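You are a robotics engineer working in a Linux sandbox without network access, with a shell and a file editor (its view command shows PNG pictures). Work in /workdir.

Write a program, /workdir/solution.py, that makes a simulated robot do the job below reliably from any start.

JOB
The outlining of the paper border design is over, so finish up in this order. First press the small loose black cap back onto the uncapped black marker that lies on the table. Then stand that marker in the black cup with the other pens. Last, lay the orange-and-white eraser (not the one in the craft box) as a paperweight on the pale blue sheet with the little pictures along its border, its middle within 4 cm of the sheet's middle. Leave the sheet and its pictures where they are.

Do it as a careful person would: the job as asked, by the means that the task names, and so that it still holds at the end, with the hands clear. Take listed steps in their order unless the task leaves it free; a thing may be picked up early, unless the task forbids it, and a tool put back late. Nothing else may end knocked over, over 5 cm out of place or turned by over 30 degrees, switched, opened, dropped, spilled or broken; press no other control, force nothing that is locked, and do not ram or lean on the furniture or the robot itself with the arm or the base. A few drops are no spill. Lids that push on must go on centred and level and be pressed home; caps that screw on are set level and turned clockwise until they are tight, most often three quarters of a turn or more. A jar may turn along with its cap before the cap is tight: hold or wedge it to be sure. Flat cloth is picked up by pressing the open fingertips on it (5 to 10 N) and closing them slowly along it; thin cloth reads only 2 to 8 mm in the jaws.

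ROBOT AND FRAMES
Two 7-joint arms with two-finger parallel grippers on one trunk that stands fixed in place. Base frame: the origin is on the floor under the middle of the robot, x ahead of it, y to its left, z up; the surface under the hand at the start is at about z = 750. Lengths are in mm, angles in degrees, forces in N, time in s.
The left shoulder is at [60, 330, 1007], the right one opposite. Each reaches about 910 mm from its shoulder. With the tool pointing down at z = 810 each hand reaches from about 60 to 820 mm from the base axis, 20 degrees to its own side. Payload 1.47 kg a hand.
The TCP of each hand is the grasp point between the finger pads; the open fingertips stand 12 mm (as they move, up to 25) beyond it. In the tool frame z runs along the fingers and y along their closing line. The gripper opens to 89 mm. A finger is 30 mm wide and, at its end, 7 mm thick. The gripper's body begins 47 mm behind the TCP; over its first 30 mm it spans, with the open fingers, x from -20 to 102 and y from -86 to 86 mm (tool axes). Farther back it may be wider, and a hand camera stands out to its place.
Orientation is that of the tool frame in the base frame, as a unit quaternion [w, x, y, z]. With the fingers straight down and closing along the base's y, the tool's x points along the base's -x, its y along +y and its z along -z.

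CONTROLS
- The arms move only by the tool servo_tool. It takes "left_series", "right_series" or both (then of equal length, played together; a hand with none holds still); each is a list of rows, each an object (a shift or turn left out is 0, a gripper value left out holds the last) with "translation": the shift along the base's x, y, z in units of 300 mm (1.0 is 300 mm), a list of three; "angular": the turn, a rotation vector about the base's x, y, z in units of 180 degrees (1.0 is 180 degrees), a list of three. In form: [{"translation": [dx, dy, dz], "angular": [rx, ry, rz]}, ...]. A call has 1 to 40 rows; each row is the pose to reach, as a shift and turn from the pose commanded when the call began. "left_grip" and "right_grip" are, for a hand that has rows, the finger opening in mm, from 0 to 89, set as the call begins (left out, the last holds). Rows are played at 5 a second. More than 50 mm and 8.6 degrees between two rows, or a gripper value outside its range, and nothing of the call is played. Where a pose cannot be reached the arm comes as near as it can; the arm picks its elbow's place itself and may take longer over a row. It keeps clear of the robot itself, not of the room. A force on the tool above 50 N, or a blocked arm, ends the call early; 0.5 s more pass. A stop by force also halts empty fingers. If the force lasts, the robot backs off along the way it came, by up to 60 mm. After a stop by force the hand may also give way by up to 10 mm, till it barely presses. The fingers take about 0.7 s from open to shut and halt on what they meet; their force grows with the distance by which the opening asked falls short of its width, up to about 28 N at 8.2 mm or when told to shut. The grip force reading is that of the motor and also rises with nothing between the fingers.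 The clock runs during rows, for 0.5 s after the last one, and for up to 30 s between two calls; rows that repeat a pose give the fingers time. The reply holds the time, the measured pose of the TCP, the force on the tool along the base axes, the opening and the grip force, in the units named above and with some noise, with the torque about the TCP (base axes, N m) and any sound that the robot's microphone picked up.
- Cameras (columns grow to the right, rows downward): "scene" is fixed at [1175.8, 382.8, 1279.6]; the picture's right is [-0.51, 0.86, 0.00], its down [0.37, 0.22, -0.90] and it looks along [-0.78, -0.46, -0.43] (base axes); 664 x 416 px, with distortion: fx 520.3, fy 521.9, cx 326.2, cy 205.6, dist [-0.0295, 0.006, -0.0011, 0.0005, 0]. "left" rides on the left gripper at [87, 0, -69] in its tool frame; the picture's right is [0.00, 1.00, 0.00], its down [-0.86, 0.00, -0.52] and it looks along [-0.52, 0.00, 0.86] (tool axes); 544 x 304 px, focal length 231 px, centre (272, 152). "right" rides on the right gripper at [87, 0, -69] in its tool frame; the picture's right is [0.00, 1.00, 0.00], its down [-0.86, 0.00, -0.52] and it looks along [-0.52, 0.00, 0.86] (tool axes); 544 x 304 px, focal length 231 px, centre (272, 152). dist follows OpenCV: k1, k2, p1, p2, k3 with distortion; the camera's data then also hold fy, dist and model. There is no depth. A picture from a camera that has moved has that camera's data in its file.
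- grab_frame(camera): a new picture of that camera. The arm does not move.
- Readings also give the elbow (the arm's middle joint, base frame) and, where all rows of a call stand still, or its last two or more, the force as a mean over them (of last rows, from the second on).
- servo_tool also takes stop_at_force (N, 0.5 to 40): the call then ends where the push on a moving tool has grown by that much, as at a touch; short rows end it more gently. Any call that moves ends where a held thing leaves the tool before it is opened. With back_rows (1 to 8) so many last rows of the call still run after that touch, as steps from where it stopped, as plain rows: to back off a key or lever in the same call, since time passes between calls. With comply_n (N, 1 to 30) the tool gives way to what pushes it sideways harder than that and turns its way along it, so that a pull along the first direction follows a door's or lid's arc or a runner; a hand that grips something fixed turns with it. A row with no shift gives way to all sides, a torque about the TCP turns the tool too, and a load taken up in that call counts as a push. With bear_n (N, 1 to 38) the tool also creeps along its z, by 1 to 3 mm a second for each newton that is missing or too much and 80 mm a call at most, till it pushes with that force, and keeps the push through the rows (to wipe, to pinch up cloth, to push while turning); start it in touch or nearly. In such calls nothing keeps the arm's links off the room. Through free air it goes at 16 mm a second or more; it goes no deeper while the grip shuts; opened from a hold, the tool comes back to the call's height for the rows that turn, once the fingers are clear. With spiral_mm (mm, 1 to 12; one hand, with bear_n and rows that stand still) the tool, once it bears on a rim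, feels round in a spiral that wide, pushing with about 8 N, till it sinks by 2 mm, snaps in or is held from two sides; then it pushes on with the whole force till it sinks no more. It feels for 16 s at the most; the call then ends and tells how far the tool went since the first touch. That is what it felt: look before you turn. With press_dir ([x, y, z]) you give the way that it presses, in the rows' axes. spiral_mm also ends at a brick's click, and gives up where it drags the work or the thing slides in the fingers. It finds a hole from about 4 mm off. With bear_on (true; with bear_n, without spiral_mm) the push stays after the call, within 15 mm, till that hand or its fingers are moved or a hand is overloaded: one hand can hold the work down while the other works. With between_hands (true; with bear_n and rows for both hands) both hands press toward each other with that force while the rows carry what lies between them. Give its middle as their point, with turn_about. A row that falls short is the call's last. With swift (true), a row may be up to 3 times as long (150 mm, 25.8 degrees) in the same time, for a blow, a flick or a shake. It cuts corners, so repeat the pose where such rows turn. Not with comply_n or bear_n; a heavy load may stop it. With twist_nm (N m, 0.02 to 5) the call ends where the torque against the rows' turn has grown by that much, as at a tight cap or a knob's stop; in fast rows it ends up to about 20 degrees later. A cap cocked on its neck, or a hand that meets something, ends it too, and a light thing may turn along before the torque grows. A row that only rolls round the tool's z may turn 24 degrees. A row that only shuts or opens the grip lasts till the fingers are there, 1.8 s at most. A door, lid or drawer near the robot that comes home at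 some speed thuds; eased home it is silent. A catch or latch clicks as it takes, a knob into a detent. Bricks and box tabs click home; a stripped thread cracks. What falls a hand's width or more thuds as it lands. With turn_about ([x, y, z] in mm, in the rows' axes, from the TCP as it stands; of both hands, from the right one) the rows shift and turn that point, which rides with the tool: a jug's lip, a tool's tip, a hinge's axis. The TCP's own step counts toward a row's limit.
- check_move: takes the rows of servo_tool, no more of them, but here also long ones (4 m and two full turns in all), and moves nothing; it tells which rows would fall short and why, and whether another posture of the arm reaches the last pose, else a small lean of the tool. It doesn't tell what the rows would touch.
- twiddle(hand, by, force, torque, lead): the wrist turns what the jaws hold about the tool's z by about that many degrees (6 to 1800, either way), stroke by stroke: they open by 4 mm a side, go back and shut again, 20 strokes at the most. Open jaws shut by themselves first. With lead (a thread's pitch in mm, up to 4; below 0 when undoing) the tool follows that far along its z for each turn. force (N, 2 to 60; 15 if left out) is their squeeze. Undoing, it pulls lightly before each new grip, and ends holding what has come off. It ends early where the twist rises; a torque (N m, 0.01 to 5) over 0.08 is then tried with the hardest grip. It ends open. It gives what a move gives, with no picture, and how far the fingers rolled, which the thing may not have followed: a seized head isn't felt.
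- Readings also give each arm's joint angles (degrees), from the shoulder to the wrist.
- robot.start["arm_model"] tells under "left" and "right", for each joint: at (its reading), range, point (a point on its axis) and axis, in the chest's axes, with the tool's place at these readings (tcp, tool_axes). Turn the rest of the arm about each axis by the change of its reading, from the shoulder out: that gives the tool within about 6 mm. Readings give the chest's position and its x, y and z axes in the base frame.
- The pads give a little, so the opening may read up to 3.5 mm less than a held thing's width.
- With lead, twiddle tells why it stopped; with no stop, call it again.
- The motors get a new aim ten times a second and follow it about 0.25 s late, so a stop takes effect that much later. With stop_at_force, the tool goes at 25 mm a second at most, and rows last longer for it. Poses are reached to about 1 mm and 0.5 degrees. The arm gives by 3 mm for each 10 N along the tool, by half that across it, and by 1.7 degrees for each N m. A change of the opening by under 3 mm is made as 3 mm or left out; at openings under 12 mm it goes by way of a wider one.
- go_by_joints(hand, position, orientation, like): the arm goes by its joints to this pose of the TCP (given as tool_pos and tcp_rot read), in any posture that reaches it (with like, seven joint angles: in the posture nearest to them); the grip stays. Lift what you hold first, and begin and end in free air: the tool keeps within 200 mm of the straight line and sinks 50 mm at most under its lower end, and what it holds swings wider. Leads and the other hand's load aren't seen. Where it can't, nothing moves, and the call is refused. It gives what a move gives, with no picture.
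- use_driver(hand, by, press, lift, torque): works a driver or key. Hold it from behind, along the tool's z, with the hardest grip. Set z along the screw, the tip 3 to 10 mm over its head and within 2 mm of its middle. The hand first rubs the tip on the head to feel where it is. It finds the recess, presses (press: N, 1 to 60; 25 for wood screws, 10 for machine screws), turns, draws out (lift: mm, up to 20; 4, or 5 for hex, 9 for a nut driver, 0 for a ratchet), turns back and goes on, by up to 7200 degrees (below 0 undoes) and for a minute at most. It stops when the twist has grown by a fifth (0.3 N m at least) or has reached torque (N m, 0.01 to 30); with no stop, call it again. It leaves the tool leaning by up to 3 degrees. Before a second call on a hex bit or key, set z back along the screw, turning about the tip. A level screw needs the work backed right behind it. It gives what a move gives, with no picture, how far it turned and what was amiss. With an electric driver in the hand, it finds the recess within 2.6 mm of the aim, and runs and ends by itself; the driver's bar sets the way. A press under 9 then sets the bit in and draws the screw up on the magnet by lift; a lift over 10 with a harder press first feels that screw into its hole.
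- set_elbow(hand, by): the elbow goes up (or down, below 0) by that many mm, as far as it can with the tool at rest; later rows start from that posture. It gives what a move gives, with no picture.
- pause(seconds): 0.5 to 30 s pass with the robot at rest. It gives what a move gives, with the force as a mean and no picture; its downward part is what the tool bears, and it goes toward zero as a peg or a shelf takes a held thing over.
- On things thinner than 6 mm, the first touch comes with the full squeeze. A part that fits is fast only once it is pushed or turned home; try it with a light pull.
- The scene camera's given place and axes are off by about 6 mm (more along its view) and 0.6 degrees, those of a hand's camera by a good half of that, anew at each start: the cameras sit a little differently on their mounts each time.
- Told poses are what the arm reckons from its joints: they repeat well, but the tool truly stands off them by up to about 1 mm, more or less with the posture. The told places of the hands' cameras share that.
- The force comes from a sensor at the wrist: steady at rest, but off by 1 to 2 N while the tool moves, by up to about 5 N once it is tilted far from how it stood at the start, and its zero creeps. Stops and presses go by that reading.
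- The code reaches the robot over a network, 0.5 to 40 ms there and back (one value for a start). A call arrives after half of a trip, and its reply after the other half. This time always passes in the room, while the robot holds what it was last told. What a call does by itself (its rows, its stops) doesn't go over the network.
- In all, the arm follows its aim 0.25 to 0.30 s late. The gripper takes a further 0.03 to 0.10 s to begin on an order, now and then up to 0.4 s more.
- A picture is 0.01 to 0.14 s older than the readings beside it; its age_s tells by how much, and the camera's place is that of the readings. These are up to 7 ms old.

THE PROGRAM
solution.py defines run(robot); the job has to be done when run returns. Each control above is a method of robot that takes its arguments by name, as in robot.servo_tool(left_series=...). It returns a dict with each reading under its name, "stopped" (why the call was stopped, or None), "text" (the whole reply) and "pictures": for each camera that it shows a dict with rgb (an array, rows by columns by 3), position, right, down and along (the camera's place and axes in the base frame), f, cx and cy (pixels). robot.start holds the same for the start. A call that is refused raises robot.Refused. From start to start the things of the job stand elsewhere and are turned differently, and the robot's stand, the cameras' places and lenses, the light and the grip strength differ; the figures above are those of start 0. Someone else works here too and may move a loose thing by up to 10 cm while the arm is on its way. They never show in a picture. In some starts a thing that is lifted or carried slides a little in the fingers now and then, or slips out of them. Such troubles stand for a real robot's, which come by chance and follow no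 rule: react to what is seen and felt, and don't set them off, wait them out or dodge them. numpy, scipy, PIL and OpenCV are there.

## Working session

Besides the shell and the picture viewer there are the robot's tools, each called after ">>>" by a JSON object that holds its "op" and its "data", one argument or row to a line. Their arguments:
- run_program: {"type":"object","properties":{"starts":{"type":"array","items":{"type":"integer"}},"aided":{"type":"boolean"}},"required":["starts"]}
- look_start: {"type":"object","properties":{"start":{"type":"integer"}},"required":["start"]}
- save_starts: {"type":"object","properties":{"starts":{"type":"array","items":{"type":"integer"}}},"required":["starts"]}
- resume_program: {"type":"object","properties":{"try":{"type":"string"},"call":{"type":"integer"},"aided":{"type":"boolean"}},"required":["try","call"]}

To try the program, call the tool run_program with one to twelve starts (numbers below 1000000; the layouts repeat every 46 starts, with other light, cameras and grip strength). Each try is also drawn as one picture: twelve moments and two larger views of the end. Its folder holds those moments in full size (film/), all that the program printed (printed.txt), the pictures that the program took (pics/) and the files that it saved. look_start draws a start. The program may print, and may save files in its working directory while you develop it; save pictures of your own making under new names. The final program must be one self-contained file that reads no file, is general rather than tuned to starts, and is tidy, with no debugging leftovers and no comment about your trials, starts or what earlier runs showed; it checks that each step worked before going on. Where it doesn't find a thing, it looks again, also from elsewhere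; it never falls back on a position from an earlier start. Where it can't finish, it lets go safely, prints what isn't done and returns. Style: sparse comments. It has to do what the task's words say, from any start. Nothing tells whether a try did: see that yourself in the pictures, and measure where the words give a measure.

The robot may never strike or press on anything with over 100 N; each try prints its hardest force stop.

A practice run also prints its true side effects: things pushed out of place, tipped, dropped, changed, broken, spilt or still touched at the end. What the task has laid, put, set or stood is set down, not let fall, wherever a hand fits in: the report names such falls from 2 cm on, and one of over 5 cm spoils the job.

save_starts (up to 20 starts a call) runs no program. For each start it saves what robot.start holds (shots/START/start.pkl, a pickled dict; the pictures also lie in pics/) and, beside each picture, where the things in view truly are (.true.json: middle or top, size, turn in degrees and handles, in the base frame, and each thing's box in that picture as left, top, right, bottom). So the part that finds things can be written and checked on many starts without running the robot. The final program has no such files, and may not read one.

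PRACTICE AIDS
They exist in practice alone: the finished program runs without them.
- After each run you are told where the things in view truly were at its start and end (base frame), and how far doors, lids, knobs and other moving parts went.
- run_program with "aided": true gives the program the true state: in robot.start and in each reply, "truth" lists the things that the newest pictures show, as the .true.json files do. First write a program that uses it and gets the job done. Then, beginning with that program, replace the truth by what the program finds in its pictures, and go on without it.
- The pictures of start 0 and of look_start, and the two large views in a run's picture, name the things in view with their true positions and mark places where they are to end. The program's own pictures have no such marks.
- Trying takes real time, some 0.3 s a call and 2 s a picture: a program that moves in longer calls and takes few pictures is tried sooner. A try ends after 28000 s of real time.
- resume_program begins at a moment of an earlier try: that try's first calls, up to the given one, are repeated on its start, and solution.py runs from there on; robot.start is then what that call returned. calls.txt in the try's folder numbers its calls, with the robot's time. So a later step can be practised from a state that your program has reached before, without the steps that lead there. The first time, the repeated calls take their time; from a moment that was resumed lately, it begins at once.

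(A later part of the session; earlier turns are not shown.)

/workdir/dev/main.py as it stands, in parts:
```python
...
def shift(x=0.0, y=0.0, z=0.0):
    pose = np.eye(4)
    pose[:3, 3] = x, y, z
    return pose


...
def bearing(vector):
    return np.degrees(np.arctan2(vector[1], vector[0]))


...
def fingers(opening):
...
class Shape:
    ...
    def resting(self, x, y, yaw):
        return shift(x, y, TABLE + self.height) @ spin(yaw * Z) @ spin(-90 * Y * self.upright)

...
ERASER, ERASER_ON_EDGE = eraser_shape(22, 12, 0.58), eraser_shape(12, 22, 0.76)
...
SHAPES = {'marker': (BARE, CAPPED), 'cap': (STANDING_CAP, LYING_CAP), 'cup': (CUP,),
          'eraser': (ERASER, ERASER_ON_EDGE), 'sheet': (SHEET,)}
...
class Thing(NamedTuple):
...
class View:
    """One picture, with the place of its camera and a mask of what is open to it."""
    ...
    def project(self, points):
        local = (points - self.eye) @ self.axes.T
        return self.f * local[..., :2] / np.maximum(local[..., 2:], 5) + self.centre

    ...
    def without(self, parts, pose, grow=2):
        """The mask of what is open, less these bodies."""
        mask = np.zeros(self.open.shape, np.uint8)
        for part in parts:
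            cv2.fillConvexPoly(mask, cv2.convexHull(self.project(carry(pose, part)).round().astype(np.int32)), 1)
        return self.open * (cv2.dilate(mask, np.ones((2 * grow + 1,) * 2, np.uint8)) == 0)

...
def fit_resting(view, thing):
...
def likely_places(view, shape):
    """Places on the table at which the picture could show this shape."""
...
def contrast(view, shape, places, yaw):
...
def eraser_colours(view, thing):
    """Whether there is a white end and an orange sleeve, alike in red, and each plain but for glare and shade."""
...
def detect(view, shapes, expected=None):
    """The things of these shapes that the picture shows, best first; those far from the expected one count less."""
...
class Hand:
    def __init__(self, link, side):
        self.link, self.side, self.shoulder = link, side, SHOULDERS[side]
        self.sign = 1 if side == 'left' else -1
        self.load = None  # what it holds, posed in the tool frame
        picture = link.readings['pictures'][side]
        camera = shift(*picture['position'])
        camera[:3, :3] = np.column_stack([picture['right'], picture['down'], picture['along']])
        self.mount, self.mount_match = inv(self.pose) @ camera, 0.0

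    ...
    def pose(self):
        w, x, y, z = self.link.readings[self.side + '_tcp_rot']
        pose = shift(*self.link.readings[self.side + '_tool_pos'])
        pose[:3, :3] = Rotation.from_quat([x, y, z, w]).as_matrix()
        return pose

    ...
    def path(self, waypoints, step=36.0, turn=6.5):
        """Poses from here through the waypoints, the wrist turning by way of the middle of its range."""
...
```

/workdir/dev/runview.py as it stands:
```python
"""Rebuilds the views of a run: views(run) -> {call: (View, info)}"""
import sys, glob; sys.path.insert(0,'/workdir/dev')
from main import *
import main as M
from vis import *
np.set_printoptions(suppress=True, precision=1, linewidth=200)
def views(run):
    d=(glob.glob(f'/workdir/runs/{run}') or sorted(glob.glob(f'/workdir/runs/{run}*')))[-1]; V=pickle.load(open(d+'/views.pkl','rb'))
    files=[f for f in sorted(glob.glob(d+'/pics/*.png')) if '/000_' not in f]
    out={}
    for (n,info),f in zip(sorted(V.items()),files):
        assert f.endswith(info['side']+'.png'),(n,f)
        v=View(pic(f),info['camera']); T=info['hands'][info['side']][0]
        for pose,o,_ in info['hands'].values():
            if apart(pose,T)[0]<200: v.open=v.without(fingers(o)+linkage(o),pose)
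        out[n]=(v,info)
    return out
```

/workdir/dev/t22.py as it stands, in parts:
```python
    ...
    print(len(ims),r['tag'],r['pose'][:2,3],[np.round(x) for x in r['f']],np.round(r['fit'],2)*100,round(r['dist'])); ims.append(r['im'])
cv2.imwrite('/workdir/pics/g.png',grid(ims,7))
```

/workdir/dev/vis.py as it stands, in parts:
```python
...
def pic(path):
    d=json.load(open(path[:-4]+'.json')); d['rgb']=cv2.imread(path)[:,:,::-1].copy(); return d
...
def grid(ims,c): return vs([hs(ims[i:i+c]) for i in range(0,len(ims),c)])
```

>>> {"op": "run_program", "data": {
  "starts": [6000,11012,12026,13040,14008,15022]
}}

```text
start 6000: the program ran to its end; ended at 213 s after 147 calls; force stops 0; side effects: none; picture: runs/044_start6000/film.png
truly, at the start (base frame, mm): permanent marker middle [387.0, 230.0, 756.0], turned 90.0 degrees; pen cup middle [622.0, 21.0, 796.0], turned -117.0 degrees; eraser middle [514.0, 35.0, 756.0], turned -107.0 degrees; border sheet middle [787.0, -106.0, 750.0], its own corners [[904.0, -238.0, 750.0], [886.0, 41.0, 750.0], [670.0, 26.0, 750.0], [688.0, -252.0, 750.0]], 100% lying open; ballpoint pen cap middle [619.0, -19.0, 876.0], turned -80.0 degrees; gel pen cap middle [637.0, -16.0, 882.0], turned -35.0 degrees; felt pen cap middle [654.0, -5.0, 888.0], turned 12.0 degrees; pencil middle [605.0, -9.0, 840.0], turned -128.0 degrees; highlighter cap middle [606.0, 20.0, 848.0], turned 32.0 degrees; paint marker cap middle [614.0, 37.0, 864.0], turned -83.0 degrees; felt pen cap middle [663.0, 11.0, 894.0], turned 62.0 degrees; whiteboard marker cap middle [631.0, 36.0, 871.0], turned -179.0 degrees; felt pen cap middle [661.0, 31.0, 886.0], turned 112.0 degrees; ballpoint pen middle [620.0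, -11.0, 821.0], turned -80.0 degrees; gel pen middle [634.0, -9.0, 824.0], turned -35.0 degrees; felt pen middle [647.0, 0.0, 827.0], turned 12.0 degrees
truly, at the end (base frame, mm): permanent marker middle [626.0, 15.0, 821.0], turned 30.0 degrees; pen cup middle [622.0, 21.0, 796.0], turned -117.0 degrees; eraser middle [788.0, -106.0, 756.0], turned -29.0 degrees; border sheet middle [787.0, -106.0, 750.0], its own corners [[904.0, -238.0, 750.0], [886.0, 41.0, 750.0], [670.0, 26.0, 750.0], [688.0, -252.0, 750.0]], 100% lying open; roller drum middle [525.0, 450.0, 766.0], turned to 0.6 degrees (shut 0.0, open 360.0); rubber roller middle [534.0, 384.0, 762.0], turned 98.0 degrees; camera cut-out middle [634.0, 415.0, 750.0], its own corners [[642.0, 393.0, 750.0], [651.0, 430.0, 751.0], [629.0, 436.0, 751.0], [620.0, 399.0, 750.0]], 100% lying open; plant cut-out middle [649.0, 365.0, 750.0], its own corners [[670.0, 366.0, 750.0], [666.0, 377.0, 750.0], [633.0, 373.0, 751.0], [641.0, 348.0, 750.0]], 100% lying open; lined note slip middle [525.0, 605.0, 750.0], its own corners [[557.0, 538.0, 750.0], [568.0, 665.0, 750.0], [493.0, 672.0, 750.0], [482.0, 545.0, 750.0]], 100% lying open; envelope cut-out middle [635.0, 304.0, 750.0], its own corners [[648.0, 277.0, 750.0], [655.0, 328.0, 751.0], [622.0, 333.0, 751.0], [615.0, 281.0, 750.0]], 100% lying open; paper burnisher middle [615.0, 550.0, 753.0], turned 102.0 degrees; lamp cut-out middle [626.0, 224.0, 750.0], its own corners [[636.0, 197.0, 750.0], [639.0, 229.0, 750.0], [608.0, 236.0, 750.0], [621.0, 200.0, 750.0]], 100% lying open; clock cut-out middle [701.0, 427.0, 750.0], its own corners [[712.0, 410.0, 750.0], [719.0, 431.0, 751.0], [691.0, 442.0, 751.0], [685.0, 417.0, 750.0]], 100% lying open;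 shoe cut-out middle [715.0, 371.0, 750.0], its own corners [[730.0, 358.0, 750.0], [713.0, 395.0, 751.0], [703.0, 361.0, 750.0], [711.0, 349.0, 750.0]], 100% lying open; cap cut-out middle [759.0, 406.0, 750.0], its own corners [[768.0, 389.0, 750.0], [766.0, 429.0, 751.0], [746.0, 402.0, 750.0], [752.0, 391.0, 750.0]], 100% lying open; backpack cut-out middle [722.0, -237.0, 751.0], its own corners [[753.0, -248.0, 750.0], [734.0, -221.0, 751.0], [699.0, -225.0, 751.0], [694.0, -252.0, 751.0]], 100% lying open
truly, parts that move: roller drum turns from 0 (shut) to 360 (open) degrees: 0.6 at the start, 0.6 to 0.6 on the way, 0.6 at the end; box latch turns from 0 (shut) to 128 (open) degrees: 128 at the start, 128 to 128 on the way, 128 at the end; binder clip jaw turns from 0 (shut) to 35 (open) degrees: -0 at the start, -0 to -0 on the way, -0 at the end; binder clip jaw turns from 0 (shut) to 35 (open) degrees: -0 at the start, -0 to -0 on the way, -0 at the end; binder clip jaw turns from 0 (shut) to 35 (open) degrees: -0 at the start, -0 to -0 on the way, -0 at the end
Done.

start 11012: the program ran to its end; ended at 467 s after 300 calls; force stops 0; side effects: none; picture: runs/044_start11012/film.png
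truly, at the start (base frame, mm): permanent marker middle [387.0, 230.0, 756.0], turned 90.0 degrees; pen cup middle [613.0, -80.0, 796.0], turned -54.0 degrees; eraser middle [233.0, -168.0, 756.0], turned -74.0 degrees; border sheet middle [787.0, -105.0, 750.0], its own corners [[904.0, -237.0, 750.0], [885.0, 41.0, 750.0], [670.0, 27.0, 750.0], [689.0, -252.0, 750.0]], 100% lying open; paint marker cap middle [595.0, -79.0, 864.0], turned -20.0 degrees; whiteboard marker cap middle [604.0, -64.0, 871.0], turned -116.0 degrees; highlighter cap middle [606.0, -95.0, 848.0], turned 95.0 degrees; ballpoint pen cap middle [647.0, -100.0, 876.0], turned -17.0 degrees; felt pen cap middle [622.0, -41.0, 886.0], turned 175.0 degrees; gel pen cap middle [653.0, -84.0, 882.0], turned 28.0 degrees; felt pen cap middle [640.0, -48.0, 894.0], turned 124.0 degrees; felt pen cap middle [651.0, -63.0, 888.0], turned 75.0 degrees; pencil middle [632.0, -109.0, 840.0], turned -65.0 degrees; permanent marker cap middle [400.0, 50.0, 767.0], turned 90.0 degrees; paint marker middle [595.0, -79.0, 815.0], turned -20.0 degrees; highlighter middle [606.0, -95.0, 807.0], turned 95.0 degrees
truly, at the end (base frame, mm): permanent marker middle [619.0, -81.0, 821.0], turned 24.0 degrees; pen cup middle [613.0, -80.0, 796.0], turned -54.0 degrees; eraser middle [787.0, -107.0, 756.0], turned -135.0 degrees; border sheet middle [787.0, -105.0, 750.0], its own corners [[904.0, -237.0, 750.0], [886.0, 41.0, 750.0], [670.0, 27.0, 750.0], [689.0, -252.0, 750.0]], 100% lying open; roller drum middle [525.0, 450.0, 766.0], turned to 0.6 degrees (shut 0.0, open 360.0); rubber roller middle [534.0, 384.0, 762.0], turned 98.0 degrees; camera cut-out middle [634.0, 415.0, 750.0], its own corners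 [[642.0, 394.0, 750.0], [651.0, 431.0, 751.0], [629.0, 436.0, 751.0], [620.0, 399.0, 750.0]], 100% lying open; plant cut-out middle [649.0, 365.0, 750.0], its own corners [[670.0, 366.0, 750.0], [666.0, 377.0, 750.0], [633.0, 374.0, 751.0], [641.0, 348.0, 750.0]], 100% lying open; lined note slip middle [525.0, 605.0, 750.0], its own corners [[557.0, 539.0, 750.0], [568.0, 665.0, 750.0], [492.0, 672.0, 750.0], [481.0, 545.0, 750.0]], 100% lying open; envelope cut-out middle [635.0, 305.0, 750.0], its own corners [[648.0, 277.0, 750.0], [655.0, 329.0, 751.0], [622.0, 334.0, 751.0], [615.0, 281.0, 750.0]], 100% lying open; paper burnisher middle [615.0, 550.0, 753.0], turned 102.0 degrees; lamp cut-out middle [626.0, 225.0, 750.0], its own corners [[636.0, 198.0, 750.0], [638.0, 229.0, 750.0], [608.0, 236.0, 750.0], [621.0, 200.0, 750.0]], 100% lying open; clock cut-out middle [701.0, 427.0, 750.0], its own corners [[711.0, 410.0, 750.0], [719.0, 432.0, 751.0], [691.0, 443.0, 751.0], [684.0, 418.0, 750.0]], 100% lying open; shoe cut-out middle [715.0, 371.0, 750.0], its own corners [[730.0, 359.0, 750.0], [713.0, 395.0, 751.0], [703.0, 362.0, 750.0], [711.0, 349.0, 750.0]], 100% lying open; rubber stamp middle [510.0, 735.0, 789.0], turned 105.0 degrees; cap cut-out middle [759.0, 406.0, 750.0], its own corners [[768.0, 389.0, 750.0], [766.0, 429.0, 751.0], [746.0, 402.0, 750.0], [752.0, 392.0, 750.0]], 100% lying open
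truly, parts that move: roller drum turns from 0 (shut) to 360 (open) degrees: 0.6 at the start, 0.6 to 0.6 on the way, 0.6 at the end; binder clip jaw turns from 0 (shut) to 35 (open) degrees: -0 at the start, -0 to -0 on the way, -0 at the end; binder clip jaw turns from 0 (shut) to 35 (open) degrees: -0 at the start, -0 to -0 on the way, -0 at the end; binder clip jaw turns from 0 (shut) to 35 (open) degrees: -0 at the start, -0 to -0 on the way, -0 at the end; glue stick wheel turns from 0 (shut) to 2880 (open) degrees: -0 at the start, -0 to -0 on the way, -0 at the end; box lid turns from 0 (shut) to 188 (open) degrees: 188 at the start, 188 to 188 on the way, 188 at the end; box latch turns from 0 (shut) to 128 (open) degrees: 128 at the start, 128 to 128 on the way, 128 at the end; binder clip jaw turns from 0 (shut) to 35 (open) degrees: -0 at the start, -0 to -0 on the way, -0 at the end
Stopping: the eraser is nowhere to be seen.
Not done: lay the eraser on the sheet.

start 12026: the program ran to its end; ended at 227 s after 156 calls; force stops 0; side effects: none; picture: runs/044_start12026/film.png
truly, at the start (base frame, mm): permanent marker middle [387.0, 230.0, 756.0], turned 90.0 degrees; pen cup middle [622.0, 21.0, 796.0], turned -117.0 degrees; eraser middle [514.0, 35.0, 756.0], turned -107.0 degrees; border sheet middle [787.0, -105.0, 750.0], its own corners [[904.0, -237.0, 750.0], [885.0, 41.0, 750.0], [670.0, 27.0, 750.0], [689.0, -252.0, 750.0]], 100% lying open; ballpoint pen cap middle [620.0, -18.0, 876.0], turned -80.0 degrees; gel pen cap middle [637.0, -16.0, 882.0], turned -35.0 degrees; felt pen cap middle [654.0, -5.0, 888.0], turned 12.0 degrees; pencil middle [605.0, -9.0, 840.0], turned -128.0 degrees; highlighter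 cap middle [606.0, 21.0, 848.0], turned 32.0 degrees; felt pen cap middle [663.0, 11.0, 894.0], turned 62.0 degrees; paint marker cap middle [614.0, 38.0, 864.0], turned -83.0 degrees; whiteboard marker cap middle [631.0, 37.0, 871.0], turned -179.0 degrees; felt pen cap middle [661.0, 31.0, 886.0], turned 112.0 degrees; ballpoint pen middle [620.0, -10.0, 821.0], turned -80.0 degrees; gel pen middle [634.0, -8.0, 824.0], turned -35.0 degrees; felt pen middle [647.0, 1.0, 827.0], turned 12.0 degrees
truly, at the end (base frame, mm): permanent marker middle [626.0, 17.0, 821.0], turned 30.0 degrees; pen cup middle [622.0, 21.0, 796.0], turned -117.0 degrees; eraser middle [787.0, -107.0, 756.0], turned -30.0 degrees; border sheet middle [787.0, -105.0, 750.0], its own corners [[904.0, -237.0, 750.0], [885.0, 41.0, 750.0], [670.0, 27.0, 750.0], [689.0, -252.0, 750.0]], 100% lying open; lamp cut-out middle [626.0, 225.0, 750.0], its own corners [[636.0, 198.0, 750.0], [638.0, 229.0, 750.0], [608.0, 236.0, 750.0], [621.0, 200.0, 750.0]], 100% lying open; backpack cut-out middle [722.0, -237.0, 751.0], its own corners [[753.0, -248.0, 750.0], [734.0, -221.0, 751.0], [699.0, -225.0, 751.0], [694.0, -252.0, 751.0]], 100% lying open; paint marker cap middle [614.0, 38.0, 864.0], turned -83.0 degrees; whiteboard marker cap middle [631.0, 37.0, 871.0], turned -179.0 degrees
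truly, parts that move: roller drum turns from 0 (shut) to 360 (open) degrees: 0.6 at the start, 0.6 to 0.6 on the way, 0.6 at the end; box latch turns from 0 (shut) to 128 (open) degrees: 128 at the start, 128 to 128 on the way, 128 at the end; binder clip jaw turns from 0 (shut) to 35 (open) degrees: -0 at the start, -0 to -0 on the way, -0 at the end
Done.

start 13040: the program ran to its end; ended at 191 s after 127 calls; force stops 0; side effects: none; picture: runs/044_start13040/film.png
truly, at the start (base frame, mm): permanent marker middle [387.0, 180.0, 756.0], turned 90.0 degrees; pen cup middle [553.0, 67.0, 796.0], turned -60.0 degrees; eraser middle [431.0, -234.0, 756.0], turned 36.0 degrees; border sheet middle [787.0, -156.0, 750.0], its own corners [[904.0, -288.0, 750.0], [886.0, -9.0, 750.0], [670.0, -24.0, 750.0], [688.0, -302.0, 750.0]], 100% lying open; felt pen cap middle [566.0, 105.0, 886.0], turned 169.0 degrees; whiteboard marker cap middle [545.0, 83.0, 871.0], turned -122.0 degrees; felt pen cap middle [584.0, 96.0, 894.0], turned 118.0 degrees; paint marker cap middle [535.0, 70.0, 864.0], turned -26.0 degrees; felt pen cap middle [592.0, 79.0, 888.0], turned 69.0 degrees; gel pen cap middle [592.0, 59.0, 882.0], turned 21.0 degrees; highlighter cap middle [545.0, 53.0, 848.0], turned 89.0 degrees; ballpoint pen cap middle [585.0, 43.0, 876.0], turned -23.0 degrees; felt pen middle [563.0, 97.0, 826.0], turned 169.0 degrees; whiteboard marker middle [545.0, 83.0, 818.0], turned -122.0 degrees; felt pen middle [576.0, 89.0, 830.0], turned 118.0 degrees; paint marker middle [535.0, 70.0, 815.0], turned -26.0 degrees
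truly, at the end (base frame, mm): permanent marker middle [561.0, 67.0, 821.0], turned 39.0 degrees; pen cup middle [553.0, 67.0, 796.0], turned -60.0 degrees; eraser middle [790.0, -160.0, 756.0], turned 105.0 degrees; border sheet middle [787.0, -156.0, 750.0], its own corners [[904.0, -288.0, 750.0], [886.0, -9.0, 750.0], [670.0, -24.0, 750.0], [688.0, -302.0, 750.0]], 100% lying open; roller drum middle [525.0, 400.0, 766.0], turned to 0.6 degrees (shut 0.0, open 360.0); rubber roller middle [534.0, 334.0, 762.0], turned 98.0 degrees; lined note slip middle [525.0, 555.0, 750.0], its own corners [[557.0, 488.0, 750.0], [568.0, 615.0, 750.0], [493.0, 622.0, 750.0], [482.0, 495.0, 750.0]], 100% lying open; paper burnisher middle [615.0, 500.0, 753.0], turned 102.0 degrees; camera cut-out middle [634.0, 365.0, 750.0], its own corners [[642.0, 343.0, 750.0], [651.0, 380.0, 751.0], [629.0, 386.0, 751.0], [620.0, 349.0, 750.0]], 100% lying open; felt pen cap middle [566.0, 105.0, 886.0], turned 169.0 degrees; plant cut-out middle [649.0, 315.0, 750.0], its own corners [[670.0, 316.0, 750.0], [666.0, 327.0, 750.0], [633.0, 323.0, 751.0], [641.0, 298.0, 750.0]], 100% lying open; felt pen cap middle [584.0, 96.0, 894.0], turned 118.0 degrees; whiteboard marker cap middle [545.0, 83.0, 871.0], turned -122.0 degrees; envelope cut-out middle [635.0, 254.0, 750.0], its own corners [[648.0, 227.0, 750.0], [655.0, 278.0, 751.0], [622.0, 283.0, 751.0], [615.0, 231.0, 750.0]], 100% lying open; paint marker cap middle [535.0, 70.0, 864.0], turned -26.0 degrees; felt pen cap middle [592.0, 79.0, 888.0], turned 69.0 degrees
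truly, parts that move: roller drum turns from 0 (shut) to 360 (open) degrees: 0.6 at the start, 0.6 to 0.6 on the way, 0.6 at the end; box latch turns from 0 (shut) to 128 (open) degrees: 128 at the start, 128 to 128 on the way, 128 at the end; binder clip jaw turns from 0 (shut) to 35 (open) degrees: -0 at the start, -0 to -0 on the way, -0 at the end; binder clip jaw turns from 0 (shut) to 35 (open) degrees: -0 at the start, -0 to -0 on the way, -0 at the end
Done.

start 14008: the program ran to its end; ended at 291 s after 195 calls; force stops 0; side effects: none; picture: runs/044_start14008/film.png
truly, at the start (base frame, mm): permanent marker middle [387.0, 230.0, 756.0], turned 90.0 degrees; pen cup middle [617.0, 85.0, 796.0], turned -59.0 degrees; eraser middle [324.0, -175.0, 756.0], turned -23.0 degrees; border sheet middle [787.0, -105.0, 750.0], its own corners [[904.0, -237.0, 750.0], [885.0, 41.0, 750.0], [670.0, 27.0, 750.0], [689.0, -252.0, 750.0]], 100% lying open; permanent marker cap middle [400.0, 50.0, 767.0], turned 90.0 degrees; whiteboard marker cap middle [609.0, 101.0, 871.0], turned -121.0 degrees; paint marker cap middle [599.0, 87.0, 864.0], turned -25.0 degrees; felt pen cap middle [629.0, 124.0, 886.0], turned 170.0 degrees; felt pen cap middle [647.0, 114.0, 894.0], turned 119.0 degrees; highlighter cap middle [609.0, 71.0, 848.0], turned 90.0 degrees; ballpoint pen cap middle [649.0, 62.0, 876.0], turned -22.0 degrees; felt pen cap middle [656.0, 98.0, 888.0], turned 70.0 degrees; gel pen cap middle [656.0, 78.0, 882.0], turned 23.0 degrees; pencil middle [633.0, 55.0, 840.0], turned -70.0 degrees; paint marker middle [599.0, 88.0, 815.0], turned -25.0 degrees; highlighter middle [609.0, 71.0, 807.0], turned 90.0 degrees
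truly, at the end (base frame, mm): permanent marker middle [623.0, 84.0, 821.0], turned 48.0 degrees; pen cup middle [617.0, 85.0, 796.0], turned -59.0 degrees; eraser middle [788.0, -106.0, 756.0], turned 15.0 degrees; border sheet middle [787.0, -105.0, 750.0], its own corners [[904.0, -237.0, 750.0], [885.0, 41.0, 750.0], [670.0, 27.0, 750.0], [689.0, -252.0, 750.0]], 100% lying open; roller drum middle [525.0, 450.0, 766.0], turned to 0.6 degrees (shut 0.0, open 360.0); rubber roller middle [534.0, 384.0, 762.0], turned 98.0 degrees; camera cut-out middle [634.0, 415.0, 750.0], its own corners [[642.0, 394.0, 750.0], [651.0, 431.0, 751.0], [629.0, 436.0, 751.0], [620.0, 399.0, 750.0]], 100% lying open; plant cut-out middle [649.0, 365.0, 750.0], its own corners [[670.0, 366.0, 750.0], [666.0, 377.0, 750.0], [633.0, 374.0, 751.0], [641.0, 348.0, 750.0]], 100% lying open; lined note slip middle [525.0, 605.0, 750.0], its own corners [[557.0, 539.0, 750.0], [568.0, 665.0, 750.0], [492.0, 672.0, 750.0], [481.0, 545.0, 750.0]], 100% lying open; envelope cut-out middle [635.0, 305.0, 750.0], its own corners [[648.0, 277.0, 750.0], [655.0, 329.0, 751.0], [622.0, 334.0, 751.0], [615.0, 281.0, 750.0]], 100% lying open; paper burnisher middle [615.0, 550.0, 753.0], turned 102.0 degrees; felt pen cap middle [629.0, 124.0, 886.0], turned 170.0 degrees; whiteboard marker cap middle [609.0, 101.0, 871.0], turned -120.0 degrees; felt pen cap middle [647.0, 114.0, 894.0], turned 119.0 degrees; lamp cut-out middle [626.0, 225.0, 750.0], its own corners [[636.0, 198.0, 750.0], [638.0, 229.0, 750.0], [608.0, 236.0, 750.0], [621.0, 200.0, 750.0]], 100% lying open; clock cut-out middle [701.0, 427.0, 750.0], its own corners [[711.0, 410.0, 750.0], [719.0, 432.0, 751.0], [691.0, 443.0, 751.0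], [684.0, 418.0, 750.0]], 100% lying open
truly, parts that move: roller drum turns from 0 (shut) to 360 (open) degrees: 0.6 at the start, 0.6 to 0.6 on the way, 0.6 at the end; box latch turns from 0 (shut) to 128 (open) degrees: 128 at the start, 128 to 128 on the way, 128 at the end; binder clip jaw turns from 0 (shut) to 35 (open) degrees: -0 at the start, -0 to -0 on the way, -0 at the end; binder clip jaw turns from 0 (shut) to 35 (open) degrees: -0 at the start, -0 to -0 on the way, -0 at the end; binder clip jaw turns from 0 (shut) to 35 (open) degrees: -0 at the start, -0 to -0 on the way, -0 at the end
Trying again: the cap slipped out of the fingers.
Trying again: the cap had to be moved to a better place first.
Trying again: the cap slipped out of the fingers.
Done.

start 15022: the program ran to its end; ended at 263 s after 175 calls; force stops 0; side effects: none; picture: runs/044_start15022/film.png
truly, at the start (base frame, mm): permanent marker middle [387.0, 180.0, 756.0], turned 90.0 degrees; pen cup middle [625.0, -182.0, 796.0], turned 32.0 degrees; eraser middle [547.0, -10.0, 756.0], turned 12.0 degrees; border sheet middle [787.0, -156.0, 750.0], its own corners [[904.0, -288.0, 750.0], [886.0, -9.0, 750.0], [670.0, -24.0, 750.0], [688.0, -302.0, 750.0]], 100% lying open; permanent marker cap middle [400.0, 0.0, 767.0], turned 90.0 degrees; felt pen cap middle [586.0, -171.0, 886.0], turned -98.0 degrees; felt pen cap middle [595.0, -153.0, 894.0], turned -149.0 degrees; felt pen cap middle [611.0, -143.0, 888.0], turned 162.0 degrees; whiteboard marker cap middle [609.0, -190.0, 871.0], turned -29.0 degrees; gel pen cap middle [631.0, -142.0, 882.0], turned 114.0 degrees; paint marker cap middle [623.0, -200.0, 864.0], turned 67.0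 degrees; ballpoint pen cap middle [647.0, -149.0, 876.0], turned 70.0 degrees; felt pen middle [594.0, -174.0, 826.0], turned -98.0 degrees; felt pen middle [602.0, -160.0, 830.0], turned -149.0 degrees; highlighter cap middle [639.0, -190.0, 848.0], turned -178.0 degrees; felt pen middle [614.0, -152.0, 827.0], turned 162.0 degrees
truly, at the end (base frame, mm): permanent marker middle [623.0, -176.0, 821.0], turned -1.0 degrees; pen cup middle [625.0, -182.0, 796.0], turned 32.0 degrees; eraser middle [787.0, -156.0, 756.0], turned 30.0 degrees; border sheet middle [787.0, -156.0, 750.0], its own corners [[904.0, -288.0, 750.0], [886.0, -9.0, 750.0], [670.0, -24.0, 750.0], [688.0, -302.0, 750.0]], 100% lying open; roller drum middle [525.0, 400.0, 766.0], turned to 0.6 degrees (shut 0.0, open 360.0); rubber roller middle [534.0, 334.0, 762.0], turned 98.0 degrees; felt pen cap middle [586.0, -171.0, 886.0], turned -98.0 degrees; whiteboard marker cap middle [609.0, -190.0, 871.0], turned -29.0 degrees; paint marker cap middle [623.0, -200.0, 864.0], turned 67.0 degrees; felt pen cap middle [595.0, -153.0, 894.0], turned -149.0 degrees; permanent marker cap middle [623.0, -176.0, 877.0], turned 61.0 degrees; lined note slip middle [525.0, 555.0, 750.0], its own corners [[557.0, 488.0, 750.0], [568.0, 615.0, 750.0], [493.0, 622.0, 750.0], [482.0, 495.0, 750.0]], 100% lying open; felt pen cap middle [611.0, -143.0, 888.0], turned 162.0 degrees; paper burnisher middle [615.0, 500.0, 753.0], turned 102.0 degrees; highlighter cap middle [639.0, -190.0, 848.0], turned -178.0 degrees; camera cut-out middle [634.0, 365.0, 750.0], its own corners [[642.0, 343.0, 750.0], [651.0, 380.0, 751.0], [629.0, 386.0, 751.0], [620.0, 349.0, 750.0]], 100% lying open
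truly, parts that move: roller drum turns from 0 (shut) to 360 (open) degrees: 0.6 at the start, 0.6 to 0.6 on the way, 0.6 at the end; box latch turns from 0 (shut) to 128 (open) degrees: 128 at the start, 128 to 128 on the way, 128 at the end; binder clip jaw turns from 0 (shut) to 35 (open) degrees: -0 at the start, -0 to -0 on the way, -0 at the end; binder clip jaw turns from 0 (shut) to 35 (open) degrees: -0 at the start, -0 to -0 on the way, -0 at the end; binder clip jaw turns from 0 (shut) to 35 (open) degrees: -0 at the start, -0 to -0 on the way, -0 at the end; box lid turns from 0 (shut) to 188 (open) degrees: 188 at the start, 188 to 188 on the way, 188 at the end; binder clip jaw turns from 0 (shut) to 35 (open) degrees: -0 at the start, -0 to -0 on the way, -0 at the end; binder clip jaw turns from 0 (shut) to 35 (open) degrees: -0 at the start, -0 to -0 on the way, -0 at the end
Trying again: the marker has shifted too far in the fingers.
Done.
```

```bash
cd /workdir && ls runs/044_start11012/pics | grep png | tr '\n' ' ' && cat > /tmp/d5.py <<'E'
import sys; sys.path.insert(0,'/workdir/dev')
from runview import *
fs=sorted(glob.glob('/workdir/runs/044_start11012/pics/*.png'))
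ims=[]
for f in fs:
    p=pic(f)
    if 'scene' in f: continue
    cam=shift(*p['position']); cam[:3,:3]=np.column_stack([p['right'],p['down'],p['along']])
    v=View(p,cam); place=np.array([787,-107,762.]); u,w=v.project(place)
    if int(f.split('/')[-1][:3])>130 and 20<u<524 and 20<w<284:
        t=Thing(ERASER,ERASER.resting(787,-107,-135)); 
        out=[]
        for yaw in (-135,45):
            r=fit_resting(v,Thing(ERASER,ERASER.resting(787,-107,yaw)))
            out.append((round(r.match,2),round(r.seen,2),bool(eraser_colours(v,Thing(ERASER,r.pose))), contrast(v,ERASER,r.pose[None,:3,3],bearing(r.pose[:3,0])).round(2)))
        lp=likely_places(v,ERASER)
        print(f[-13:],round(norm(v.eye-place)),out,'likely',norm(lp-place,axis=1).min().round() if len(lp) else None,[t.place for t in detect(v,SHAPES['eraser'])[:2]])
        im=np.pad(p['rgb'],((60,60),(60,60),(0,0)))[int(w):int(w)+120,int(u):int(u)+120,::-1]
        im=cv2.resize(im,None,fx=2,fy=2); cv2.putText(im,f[-13:],(2,12),0,.45,(0,0,255),1); ims.append(im)
cv2.imwrite('/workdir/pics/g.png',grid(ims[:20],5))
E
python3 /tmp/d5.py | sed 's/np.float64//g'
```

```text
000_left.png 000_right.png 000_scene.png 005_left.png 008_left.png 014_left.png 022_right.png 027_right.png 032_right.png 042_left.png 043_right.png 046_left.png 048_left.png 051_left.png 074_left.png 075_right.png 089_right.png 092_right.png 103_right.png 107_right.png 111_right.png 114_right.png 118_right.png 121_right.png 125_right.png 128_right.png 133_right.png 136_right.png 140_right.png 147_right.png 151_right.png 155_right.png 158_right.png 164_right.png 167_left.png 171_right.png 174_right.png 178_right.png 182_right.png 185_right.png 189_right.png 192_right.png 196_right.png 201_right.png 217_right.png 220_right.png 223_right.png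 227_right.png 230_right.png 234_right.png 238_right.png 241_right.png 244_right.png 247_left.png 250_right.png 257_right.png 262_right.png 266_right.png 269_right.png 272_right.png 276_right.png 280_right.png 283_right.png 286_right.png 289_left.png 293_right.png 297_right.png 300_right.png 303_right.png 307_right.png 311_right.png 314_right.png 317_right.png 321_right.png 324_left.png 327_right.png 331_right.png 335_right.png 136_right.png 487 [((0.0), 1.0, False, array([0.], dtype=float32)), ((0.0), 1.0, False, array([0.], dtype=float32))] likely 6.0 []
151_right.png 369 [((0.0), 1.0, False, array([0.], dtype=float32)), ((0.0), 1.0, False, array([0.], dtype=float32))] likely 6.0 []
155_right.png 429 [((0.35), 1.0, False, array([0.], dtype=float32)), ((0.34), 1.0, False, array([0.], dtype=float32))] likely 9.0 []
178_right.png 396 [((0.0), 1.0, False, array([0.], dtype=float32)), ((0.0), 1.0, False, array([0.], dtype=float32))] likely 6.0 []
217_right.png 315 [((0.72), 1.0, False, array([1.], dtype=float32)), ((0.72), 1.0, False, array([0.], dtype=float32))] likely 6.0 []
220_right.png 316 [((0.66), 1.0, True, array([0.8], dtype=float32)), ((0.66), 1.0, False, array([0.], dtype=float32))] likely 6.0 [array([ 789.1, -112.3,  756. ])]
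223_right.png 232 [((0.69), 1.0, False, array([1.], dtype=float32)), ((0.69), 1.0, False, array([0.8], dtype=float32))] likely 6.0 []
227_right.png 231 [((0.67), 1.0, False, array([1.], dtype=float32)), ((0.67), 1.0, False, array([0.3], dtype=float32))] likely 6.0 []
230_right.png 370 [((0.72), 1.0, True, array([0.9], dtype=float32)), ((0.72), 1.0, False, array([0.], dtype=float32))] likely 6.0 [array([ 786.5, -113.8,  756. ])]
238_right.png 429 [((0.47), 1.0, False, array([0.], dtype=float32)), ((0.47), 1.0, False, array([0.], dtype=float32))] likely 9.0 []
241_right.png 488 [((0.6), 1.0, True, array([0.7], dtype=float32)), ((0.6), 1.0, False, array([0.], dtype=float32))] likely 6.0 [array([ 787.7, -114.2,  756. ])]
266_right.png 232 [((0.64), 1.0, False, array([1.], dtype=float32)), ((0.64), 1.0, False, array([0.8], dtype=float32))] likely 6.0 []
269_right.png 232 [((0.68), 1.0, False, array([1.], dtype=float32)), ((0.67), 1.0, False, array([0.9], dtype=float32))] likely 6.0 []
272_right.png 368 [((0.73), 1.0, True, array([0.7], dtype=float32)), ((0.73), 1.0, False, array([0.], dtype=float32))] likely 6.0 [array([ 781. , -115.2,  756. ])]
276_right.png 396 [((0.84), 1.0, True, array([0.8], dtype=float32)), ((0.84), 1.0, False, array([0.], dtype=float32))] likely 6.0 [array([ 774.8, -114.4,  756. ])]
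280_right.png 446 [((0.62), 1.0, True, array([0.7], dtype=float32)), ((0.62), 1.0, False, array([0.], dtype=float32))] likely 6.0 [array([ 783. , -115.8,  756. ])]
303_right.png 231 [((0.66), 1.0, False, array([1.], dtype=float32)), ((0.66), 1.0, False, array([0.], dtype=float32))] likely 6.0 []
307_right.png 370 [((0.69), 1.0, True, array([0.6], dtype=float32)), ((0.69), 1.0, False, array([0.], dtype=float32))] likely 6.0 []
311_right.png 428 [((0.7), 1.0, True, array([0.9], dtype=float32)), ((0.7), 1.0, False, array([0.1], dtype=float32))] likely 6.0 [array([ 789.6, -106.9,  756. ])]
317_right.png 513 [((0.18), 1.0, False, array([0.], dtype=float32)), ((0.18), 1.0, False, array([0.1], dtype=float32))] likely 39.0 []
321_right.png 606 [((0.4), 1.0, False, array([0.], dtype=float32)), ((0.4), 1.0, False, array([0.], dtype=float32))] likely 6.0 []
```

View /workdir/pics/g.png

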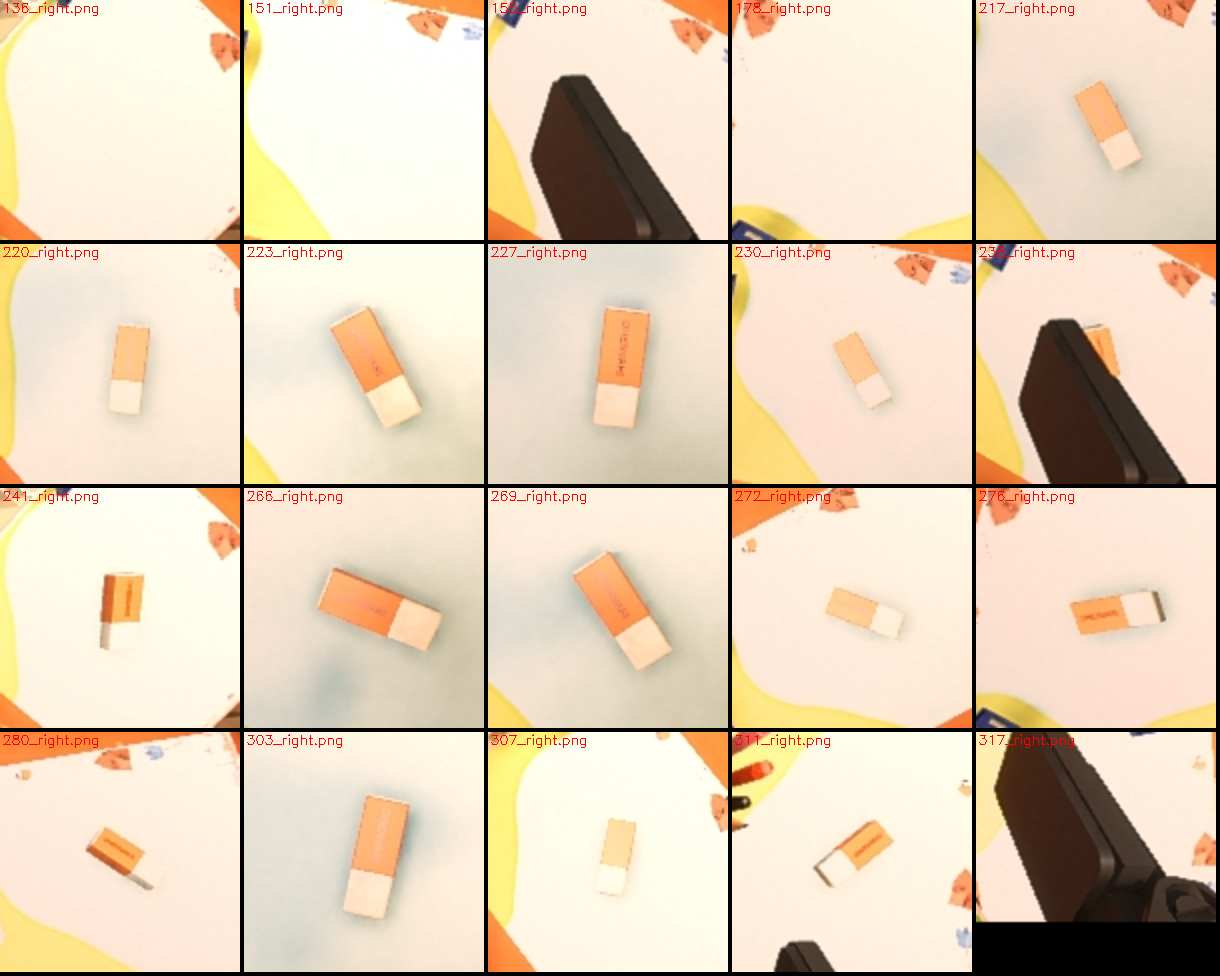

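```bash
cd /workdir && cat > /tmp/d6.py <<'E'
import sys; sys.path.insert(0,'/workdir/dev')
from runview import *
d='/workdir/runs/044_start11012/pics/'
ims=[]
for n in '000_left 000_right 103_right 107_right 111_right 114_right 118_right 121_right 125_right 133_right 167_left 196_right'.split():
    im=cv2.resize(cv2.imread(d+n+'.png'),None,fx=.75,fy=.75,interpolation=cv2.INTER_AREA); cv2.putText(im,n,(2,12),0,.45,(255,0,0),1); ims.append(im)
cv2.imwrite('/workdir/pics/g.png',grid(ims,3))
import os
rows=[]
seen=set()
for f in sorted(glob.glob('/workdir/shots/*/pics/000_[lr]*.png'))+sorted(glob.glob('/workdir/runs/*/pics/000_[lr]*.png')):
    tag=f.split('/')[3].split('start')[-1].split('_')[0]+f[-9:-4]
    if tag in seen: continue
    seen.add(tag)
    rgb=cv2.imread(f)[:,:,::-1].astype(np.float32); r,g,b=cv2.split(rgb)
    wood=(r>125)&(r>b+45)&(r>g+5)
    ok=wood&(r<250)
    rows.append((tag,np.median(b[ok]/r[ok]),np.median(g[ok]/r[ok]),np.median(r[wood]),ok.mean()))
rows.sort(key=lambda r:r[1])
print(len(rows))
for r in rows[:14]+rows[len(rows)//2-2:len(rows)//2+2]+rows[-8:]+[r for r in rows if r[0].startswith('11012')]: print(r[0],np.round(r[1:],2).tolist())
E
python3 /tmp/d6.py
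```

```text
152
53_left [0.27, 0.57, 254.0, 0.23]
28_left [0.28, 0.59, 254.0, 0.2]
52_left [0.28, 0.58, 202.0, 0.65]
54_left [0.28, 0.59, 254.0, 0.2]
2011_left [0.28, 0.58, 254.0, 0.23]
41_left [0.28, 0.57, 254.0, 0.21]
13040_left [0.29, 0.6, 254.0, 0.21]
31_left [0.29, 0.6, 217.0, 0.66]
1_left [0.31, 0.63, 253.0, 0.19]
58_left [0.31, 0.62, 243.0, 0.56]
4032_left [0.32, 0.63, 241.0, 0.4]
2011right [0.32, 0.64, 239.0, 0.32]
5047_left [0.33, 0.61, 254.0, 0.14]
38_left [0.33, 0.61, 254.0, 0.16]
12026_left [0.46, 0.7, 254.0, 0.14]
9_left [0.46, 0.71, 254.0, 0.22]
14008right [0.46, 0.7, 253.0, 0.26]
35right [0.46, 0.78, 238.0, 0.49]
15022right [0.54, 0.78, 253.0, 0.24]
18right [0.54, 0.77, 252.0, 0.23]
1003right [0.55, 0.77, 253.0, 0.2]
33right [0.55, 0.79, 254.0, 0.17]
40right [0.56, 0.83, 234.0, 0.5]
26right [0.56, 0.81, 240.0, 0.43]
32right [0.56, 0.84, 233.0, 0.5]
21_left [0.57, 0.8, 254.0, 0.1]
11012right [0.39, 0.65, 250.0, 0.36]
11012_left [0.5, 0.76, 255.0, 0.12]
```

View /workdir/pics/g.png

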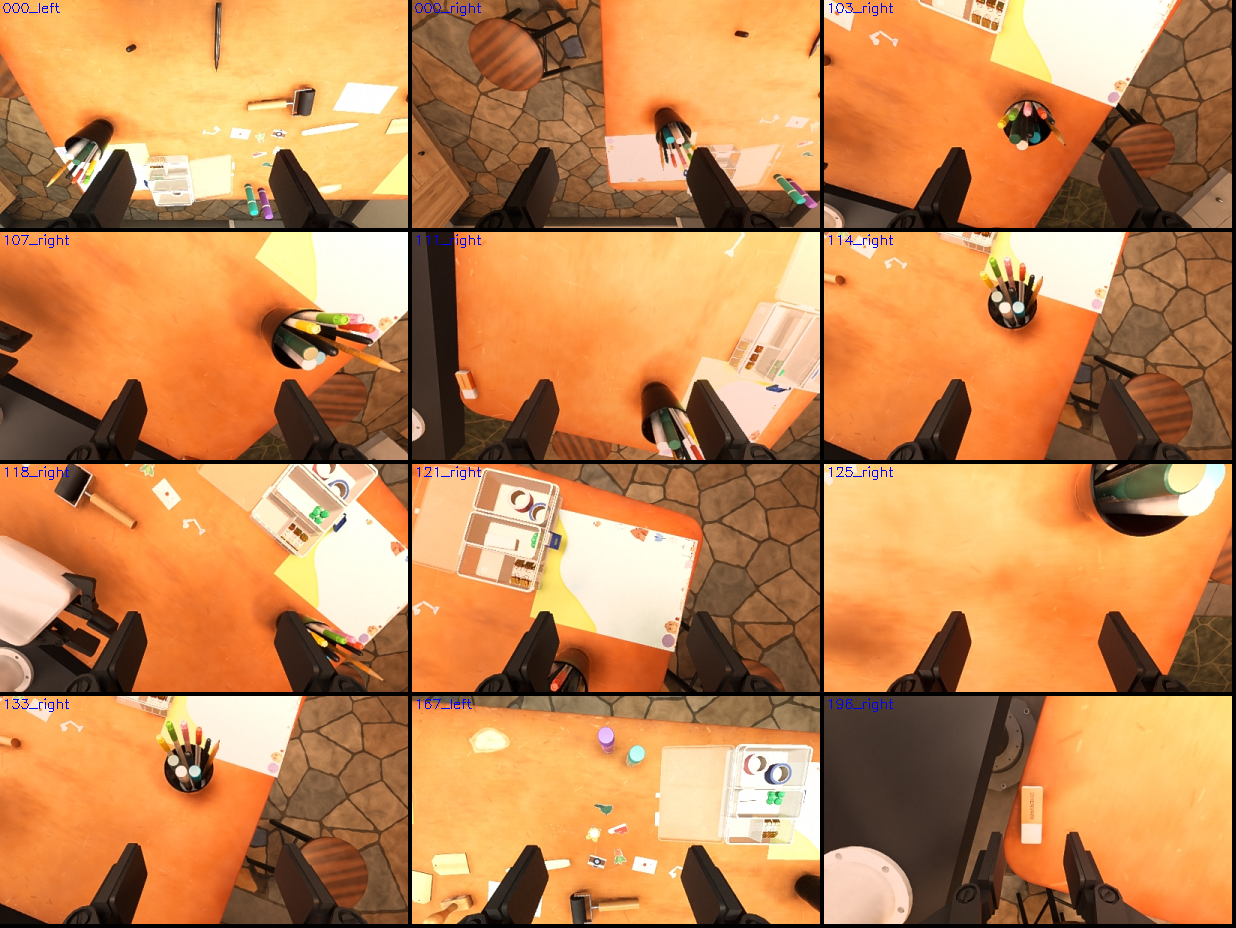

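```bash
cd /workdir && cat > /tmp/d7.py <<'E'
import sys; sys.path.insert(0,'/workdir/dev')
from runview import *
import os
MOUNT=shift(87,0,-69)@np.array([[0,-.857,-.515,0],[1,0,0,0],[0,-.515,.857,0],[0,0,0,1.]])
def cam_of(p):
    cam=shift(*p['position']); cam[:3,:3]=np.column_stack([p['right'],p['down'],p['along']]); return cam
rows=[]; seen=set(); ims=[]
for f in sorted(glob.glob('/workdir/shots/*/pics/000_[lr]*.png'))+sorted(glob.glob('/workdir/runs/04[2-9]*/pics/000_[lr]*.png')):
    tag=f.split('/')[3].split('start')[-1].split('_')[0]+f[-9:-4]
    if tag in seen: continue
    seen.add(tag)
    p=pic(f); v=View(p,MOUNT)
    m=v.without(fingers(89),np.eye(4),0)==0
    m=cv2.erode(m.astype(np.uint8),np.ones((15,15),np.uint8))>0
    fc=v.rgb[m].mean(0)
    r,g,b=cv2.split(v.rgb)
    bright=(v.value>120)&(r<252)&(b<252)
    ratio=(b/(r+1))
    br=cv2.erode(np.where(bright,ratio,0).astype(np.float32),np.ones((5,5),np.uint8))
    wood=(r>125)&(r>b+45)&(r>g+5)&(r<250)
    rows.append((tag,fc[2]/fc[0],fc[1]/fc[0],fc[0],np.sort(br.ravel())[-150],np.median(ratio[wood]),f))
rows.sort(key=lambda r:r[1])
for r in rows[:16]+rows[len(rows)//2-3:len(rows)//2+3]+rows[-8:]: print(r[0],np.round(r[1:6],2).tolist())
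A=np.array([r[1:6] for r in rows]); print(np.corrcoef(A.T)[0].round(2).tolist())
for r in rows[:9]+rows[len(rows)//2:len(rows)//2+4]+rows[-3:]:
    im=cv2.resize(cv2.imread(r[-1]),None,fx=.55,fy=.55,interpolation=cv2.INTER_AREA); cv2.putText(im,f'{r[0]} {r[1]:.2f}',(2,12),0,.45,(255,0,0),1); ims.append(im)
cv2.imwrite('/workdir/pics/g.png',grid(ims,4))
E
python3 /tmp/d7.py | sed 's/0000000[0-9]*//g; s/9999999[0-9]*//g'
```

```text
11012right [0.4099999964237213, 0.6299999952316284, 36.25, 0.8399999737739563, 0.38999998569488525]
19_left [0.5099999904632568, 0.6800000071525574, 37.439998626708984, 0.949999988079071, 0.3700000047683716]
41_left [0.5099999904632568, 0.7099999785423279, 57.88999938964844, 1.0700000524520874, 0.2800000011920929]
11012_left [0.5299999713897705, 0.7099999785423279, 52.150001525878906, 0.9100000262260437, 0.5]
9_left [0.5299999713897705, 0.699999988079071, 58.099998474121094, 0.6399999856948853, 0.46000000834465027]
13_left [0.5400000214576721, 0.7200000286102295, 49.61000061035156, 0.9800000190734863, 0.3700000047683716]
11_left [0.5600000023841858, 0.7400000095367432, 45.560001373291016, 1.0099999904632568, 0.4699999988079071]
8_left [0.5799999833106995, 0.75, 53.16999816894531, 0.9700000286102295, 0.47999998927116394]
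38_left [0.5899999737739563, 0.75, 49.18000030517578, 0.9300000071525574, 0.33000001311302185]
46_left [0.5899999737739563, 0.7699999809265137, 49.08000183105469, 2.0299999713897705, 0.33000001311302185]
14008_left [0.5899999737739563, 0.75, 44.209999084472656, 0.9800000190734863, 0.4699999988079071]
6_left [0.6000000238418579, 0.7400000095367432, 60.27000045776367, 1.0199999809265137, 0.4699999988079071]
19right [0.6000000238418579, 0.7699999809265137, 39.06999969482422, 0.800000011920929, 0.4099999964237213]
16_left [0.6100000143051147, 0.75, 40.97999954223633, 0.9900000095367432, 0.4300000071525574]
25right [0.6100000143051147, 0.7699999809265137, 42.72999954223633, 0.9900000095367432, 0.5099999904632568]
10007_left [0.6100000143051147, 0.7300000190734863, 47.06999969482422, 0.9700000286102295, 0.47999998927116394]
7right [0.7300000190734863, 0.8600000143051147, 43.02000045776367, 1.090000033378601, 0.5099999904632568]
4032_left [0.7300000190734863, 0.8500000238418579, 39.970001220703125, 1.1200000047683716, 0.3199999928474426]
57_left [0.7300000190734863, 0.8100000023841858, 53.77000045776367, 0.7900000214576721, 0.3400000035762787]
2right [0.7300000190734863, 0.8399999737739563, 44.43000030517578, 1.0800000429153442, 0.47999998927116394]
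54right [0.7300000190734863, 0.8399999737739563, 50.59000015258789, 1.0099999904632568, 0.47999998927116394]
12right [0.7300000190734863, 0.8700000047683716, 47.22999954223633, 1.100000023841858, 0.41999998688697815]
5047_left [0.8799999952316284, 0.8999999761581421, 65.08999633789062, 0.7900000214576721, 0.33000001311302185]
44_left [0.9100000262260437, 0.9200000166893005, 49.66999816894531, 1.0099999904632568, 0.41999998688697815]
30right [0.9200000166893005, 0.9300000071525574, 48.150001525878906, 1.059999942779541, 0.4]
3right [0.9200000166893005, 0.9399999976158142, 68.06999969482422, 1.0299999713897705, 0.41999998688697815]
37_left [0.9300000071525574, 0.949999988079071, 39.439998626708984, 1.0800000429153442, 0.4300000071525574]
5047right [0.9399999976158142, 0.949999988079071, 50.16999816894531, 0.8100000023841858, 0.4]
44right [0.9599999785423279, 0.949999988079071, 50.16999816894531, 0.9800000190734863, 0.4]
35right [0.9700000286102295, 0.9800000190734863, 53.470001220703125, 0.8399999737739563, 0.46000000834465027]
[1.0, 0.96, 0.15, -0.03, 0.17]
```

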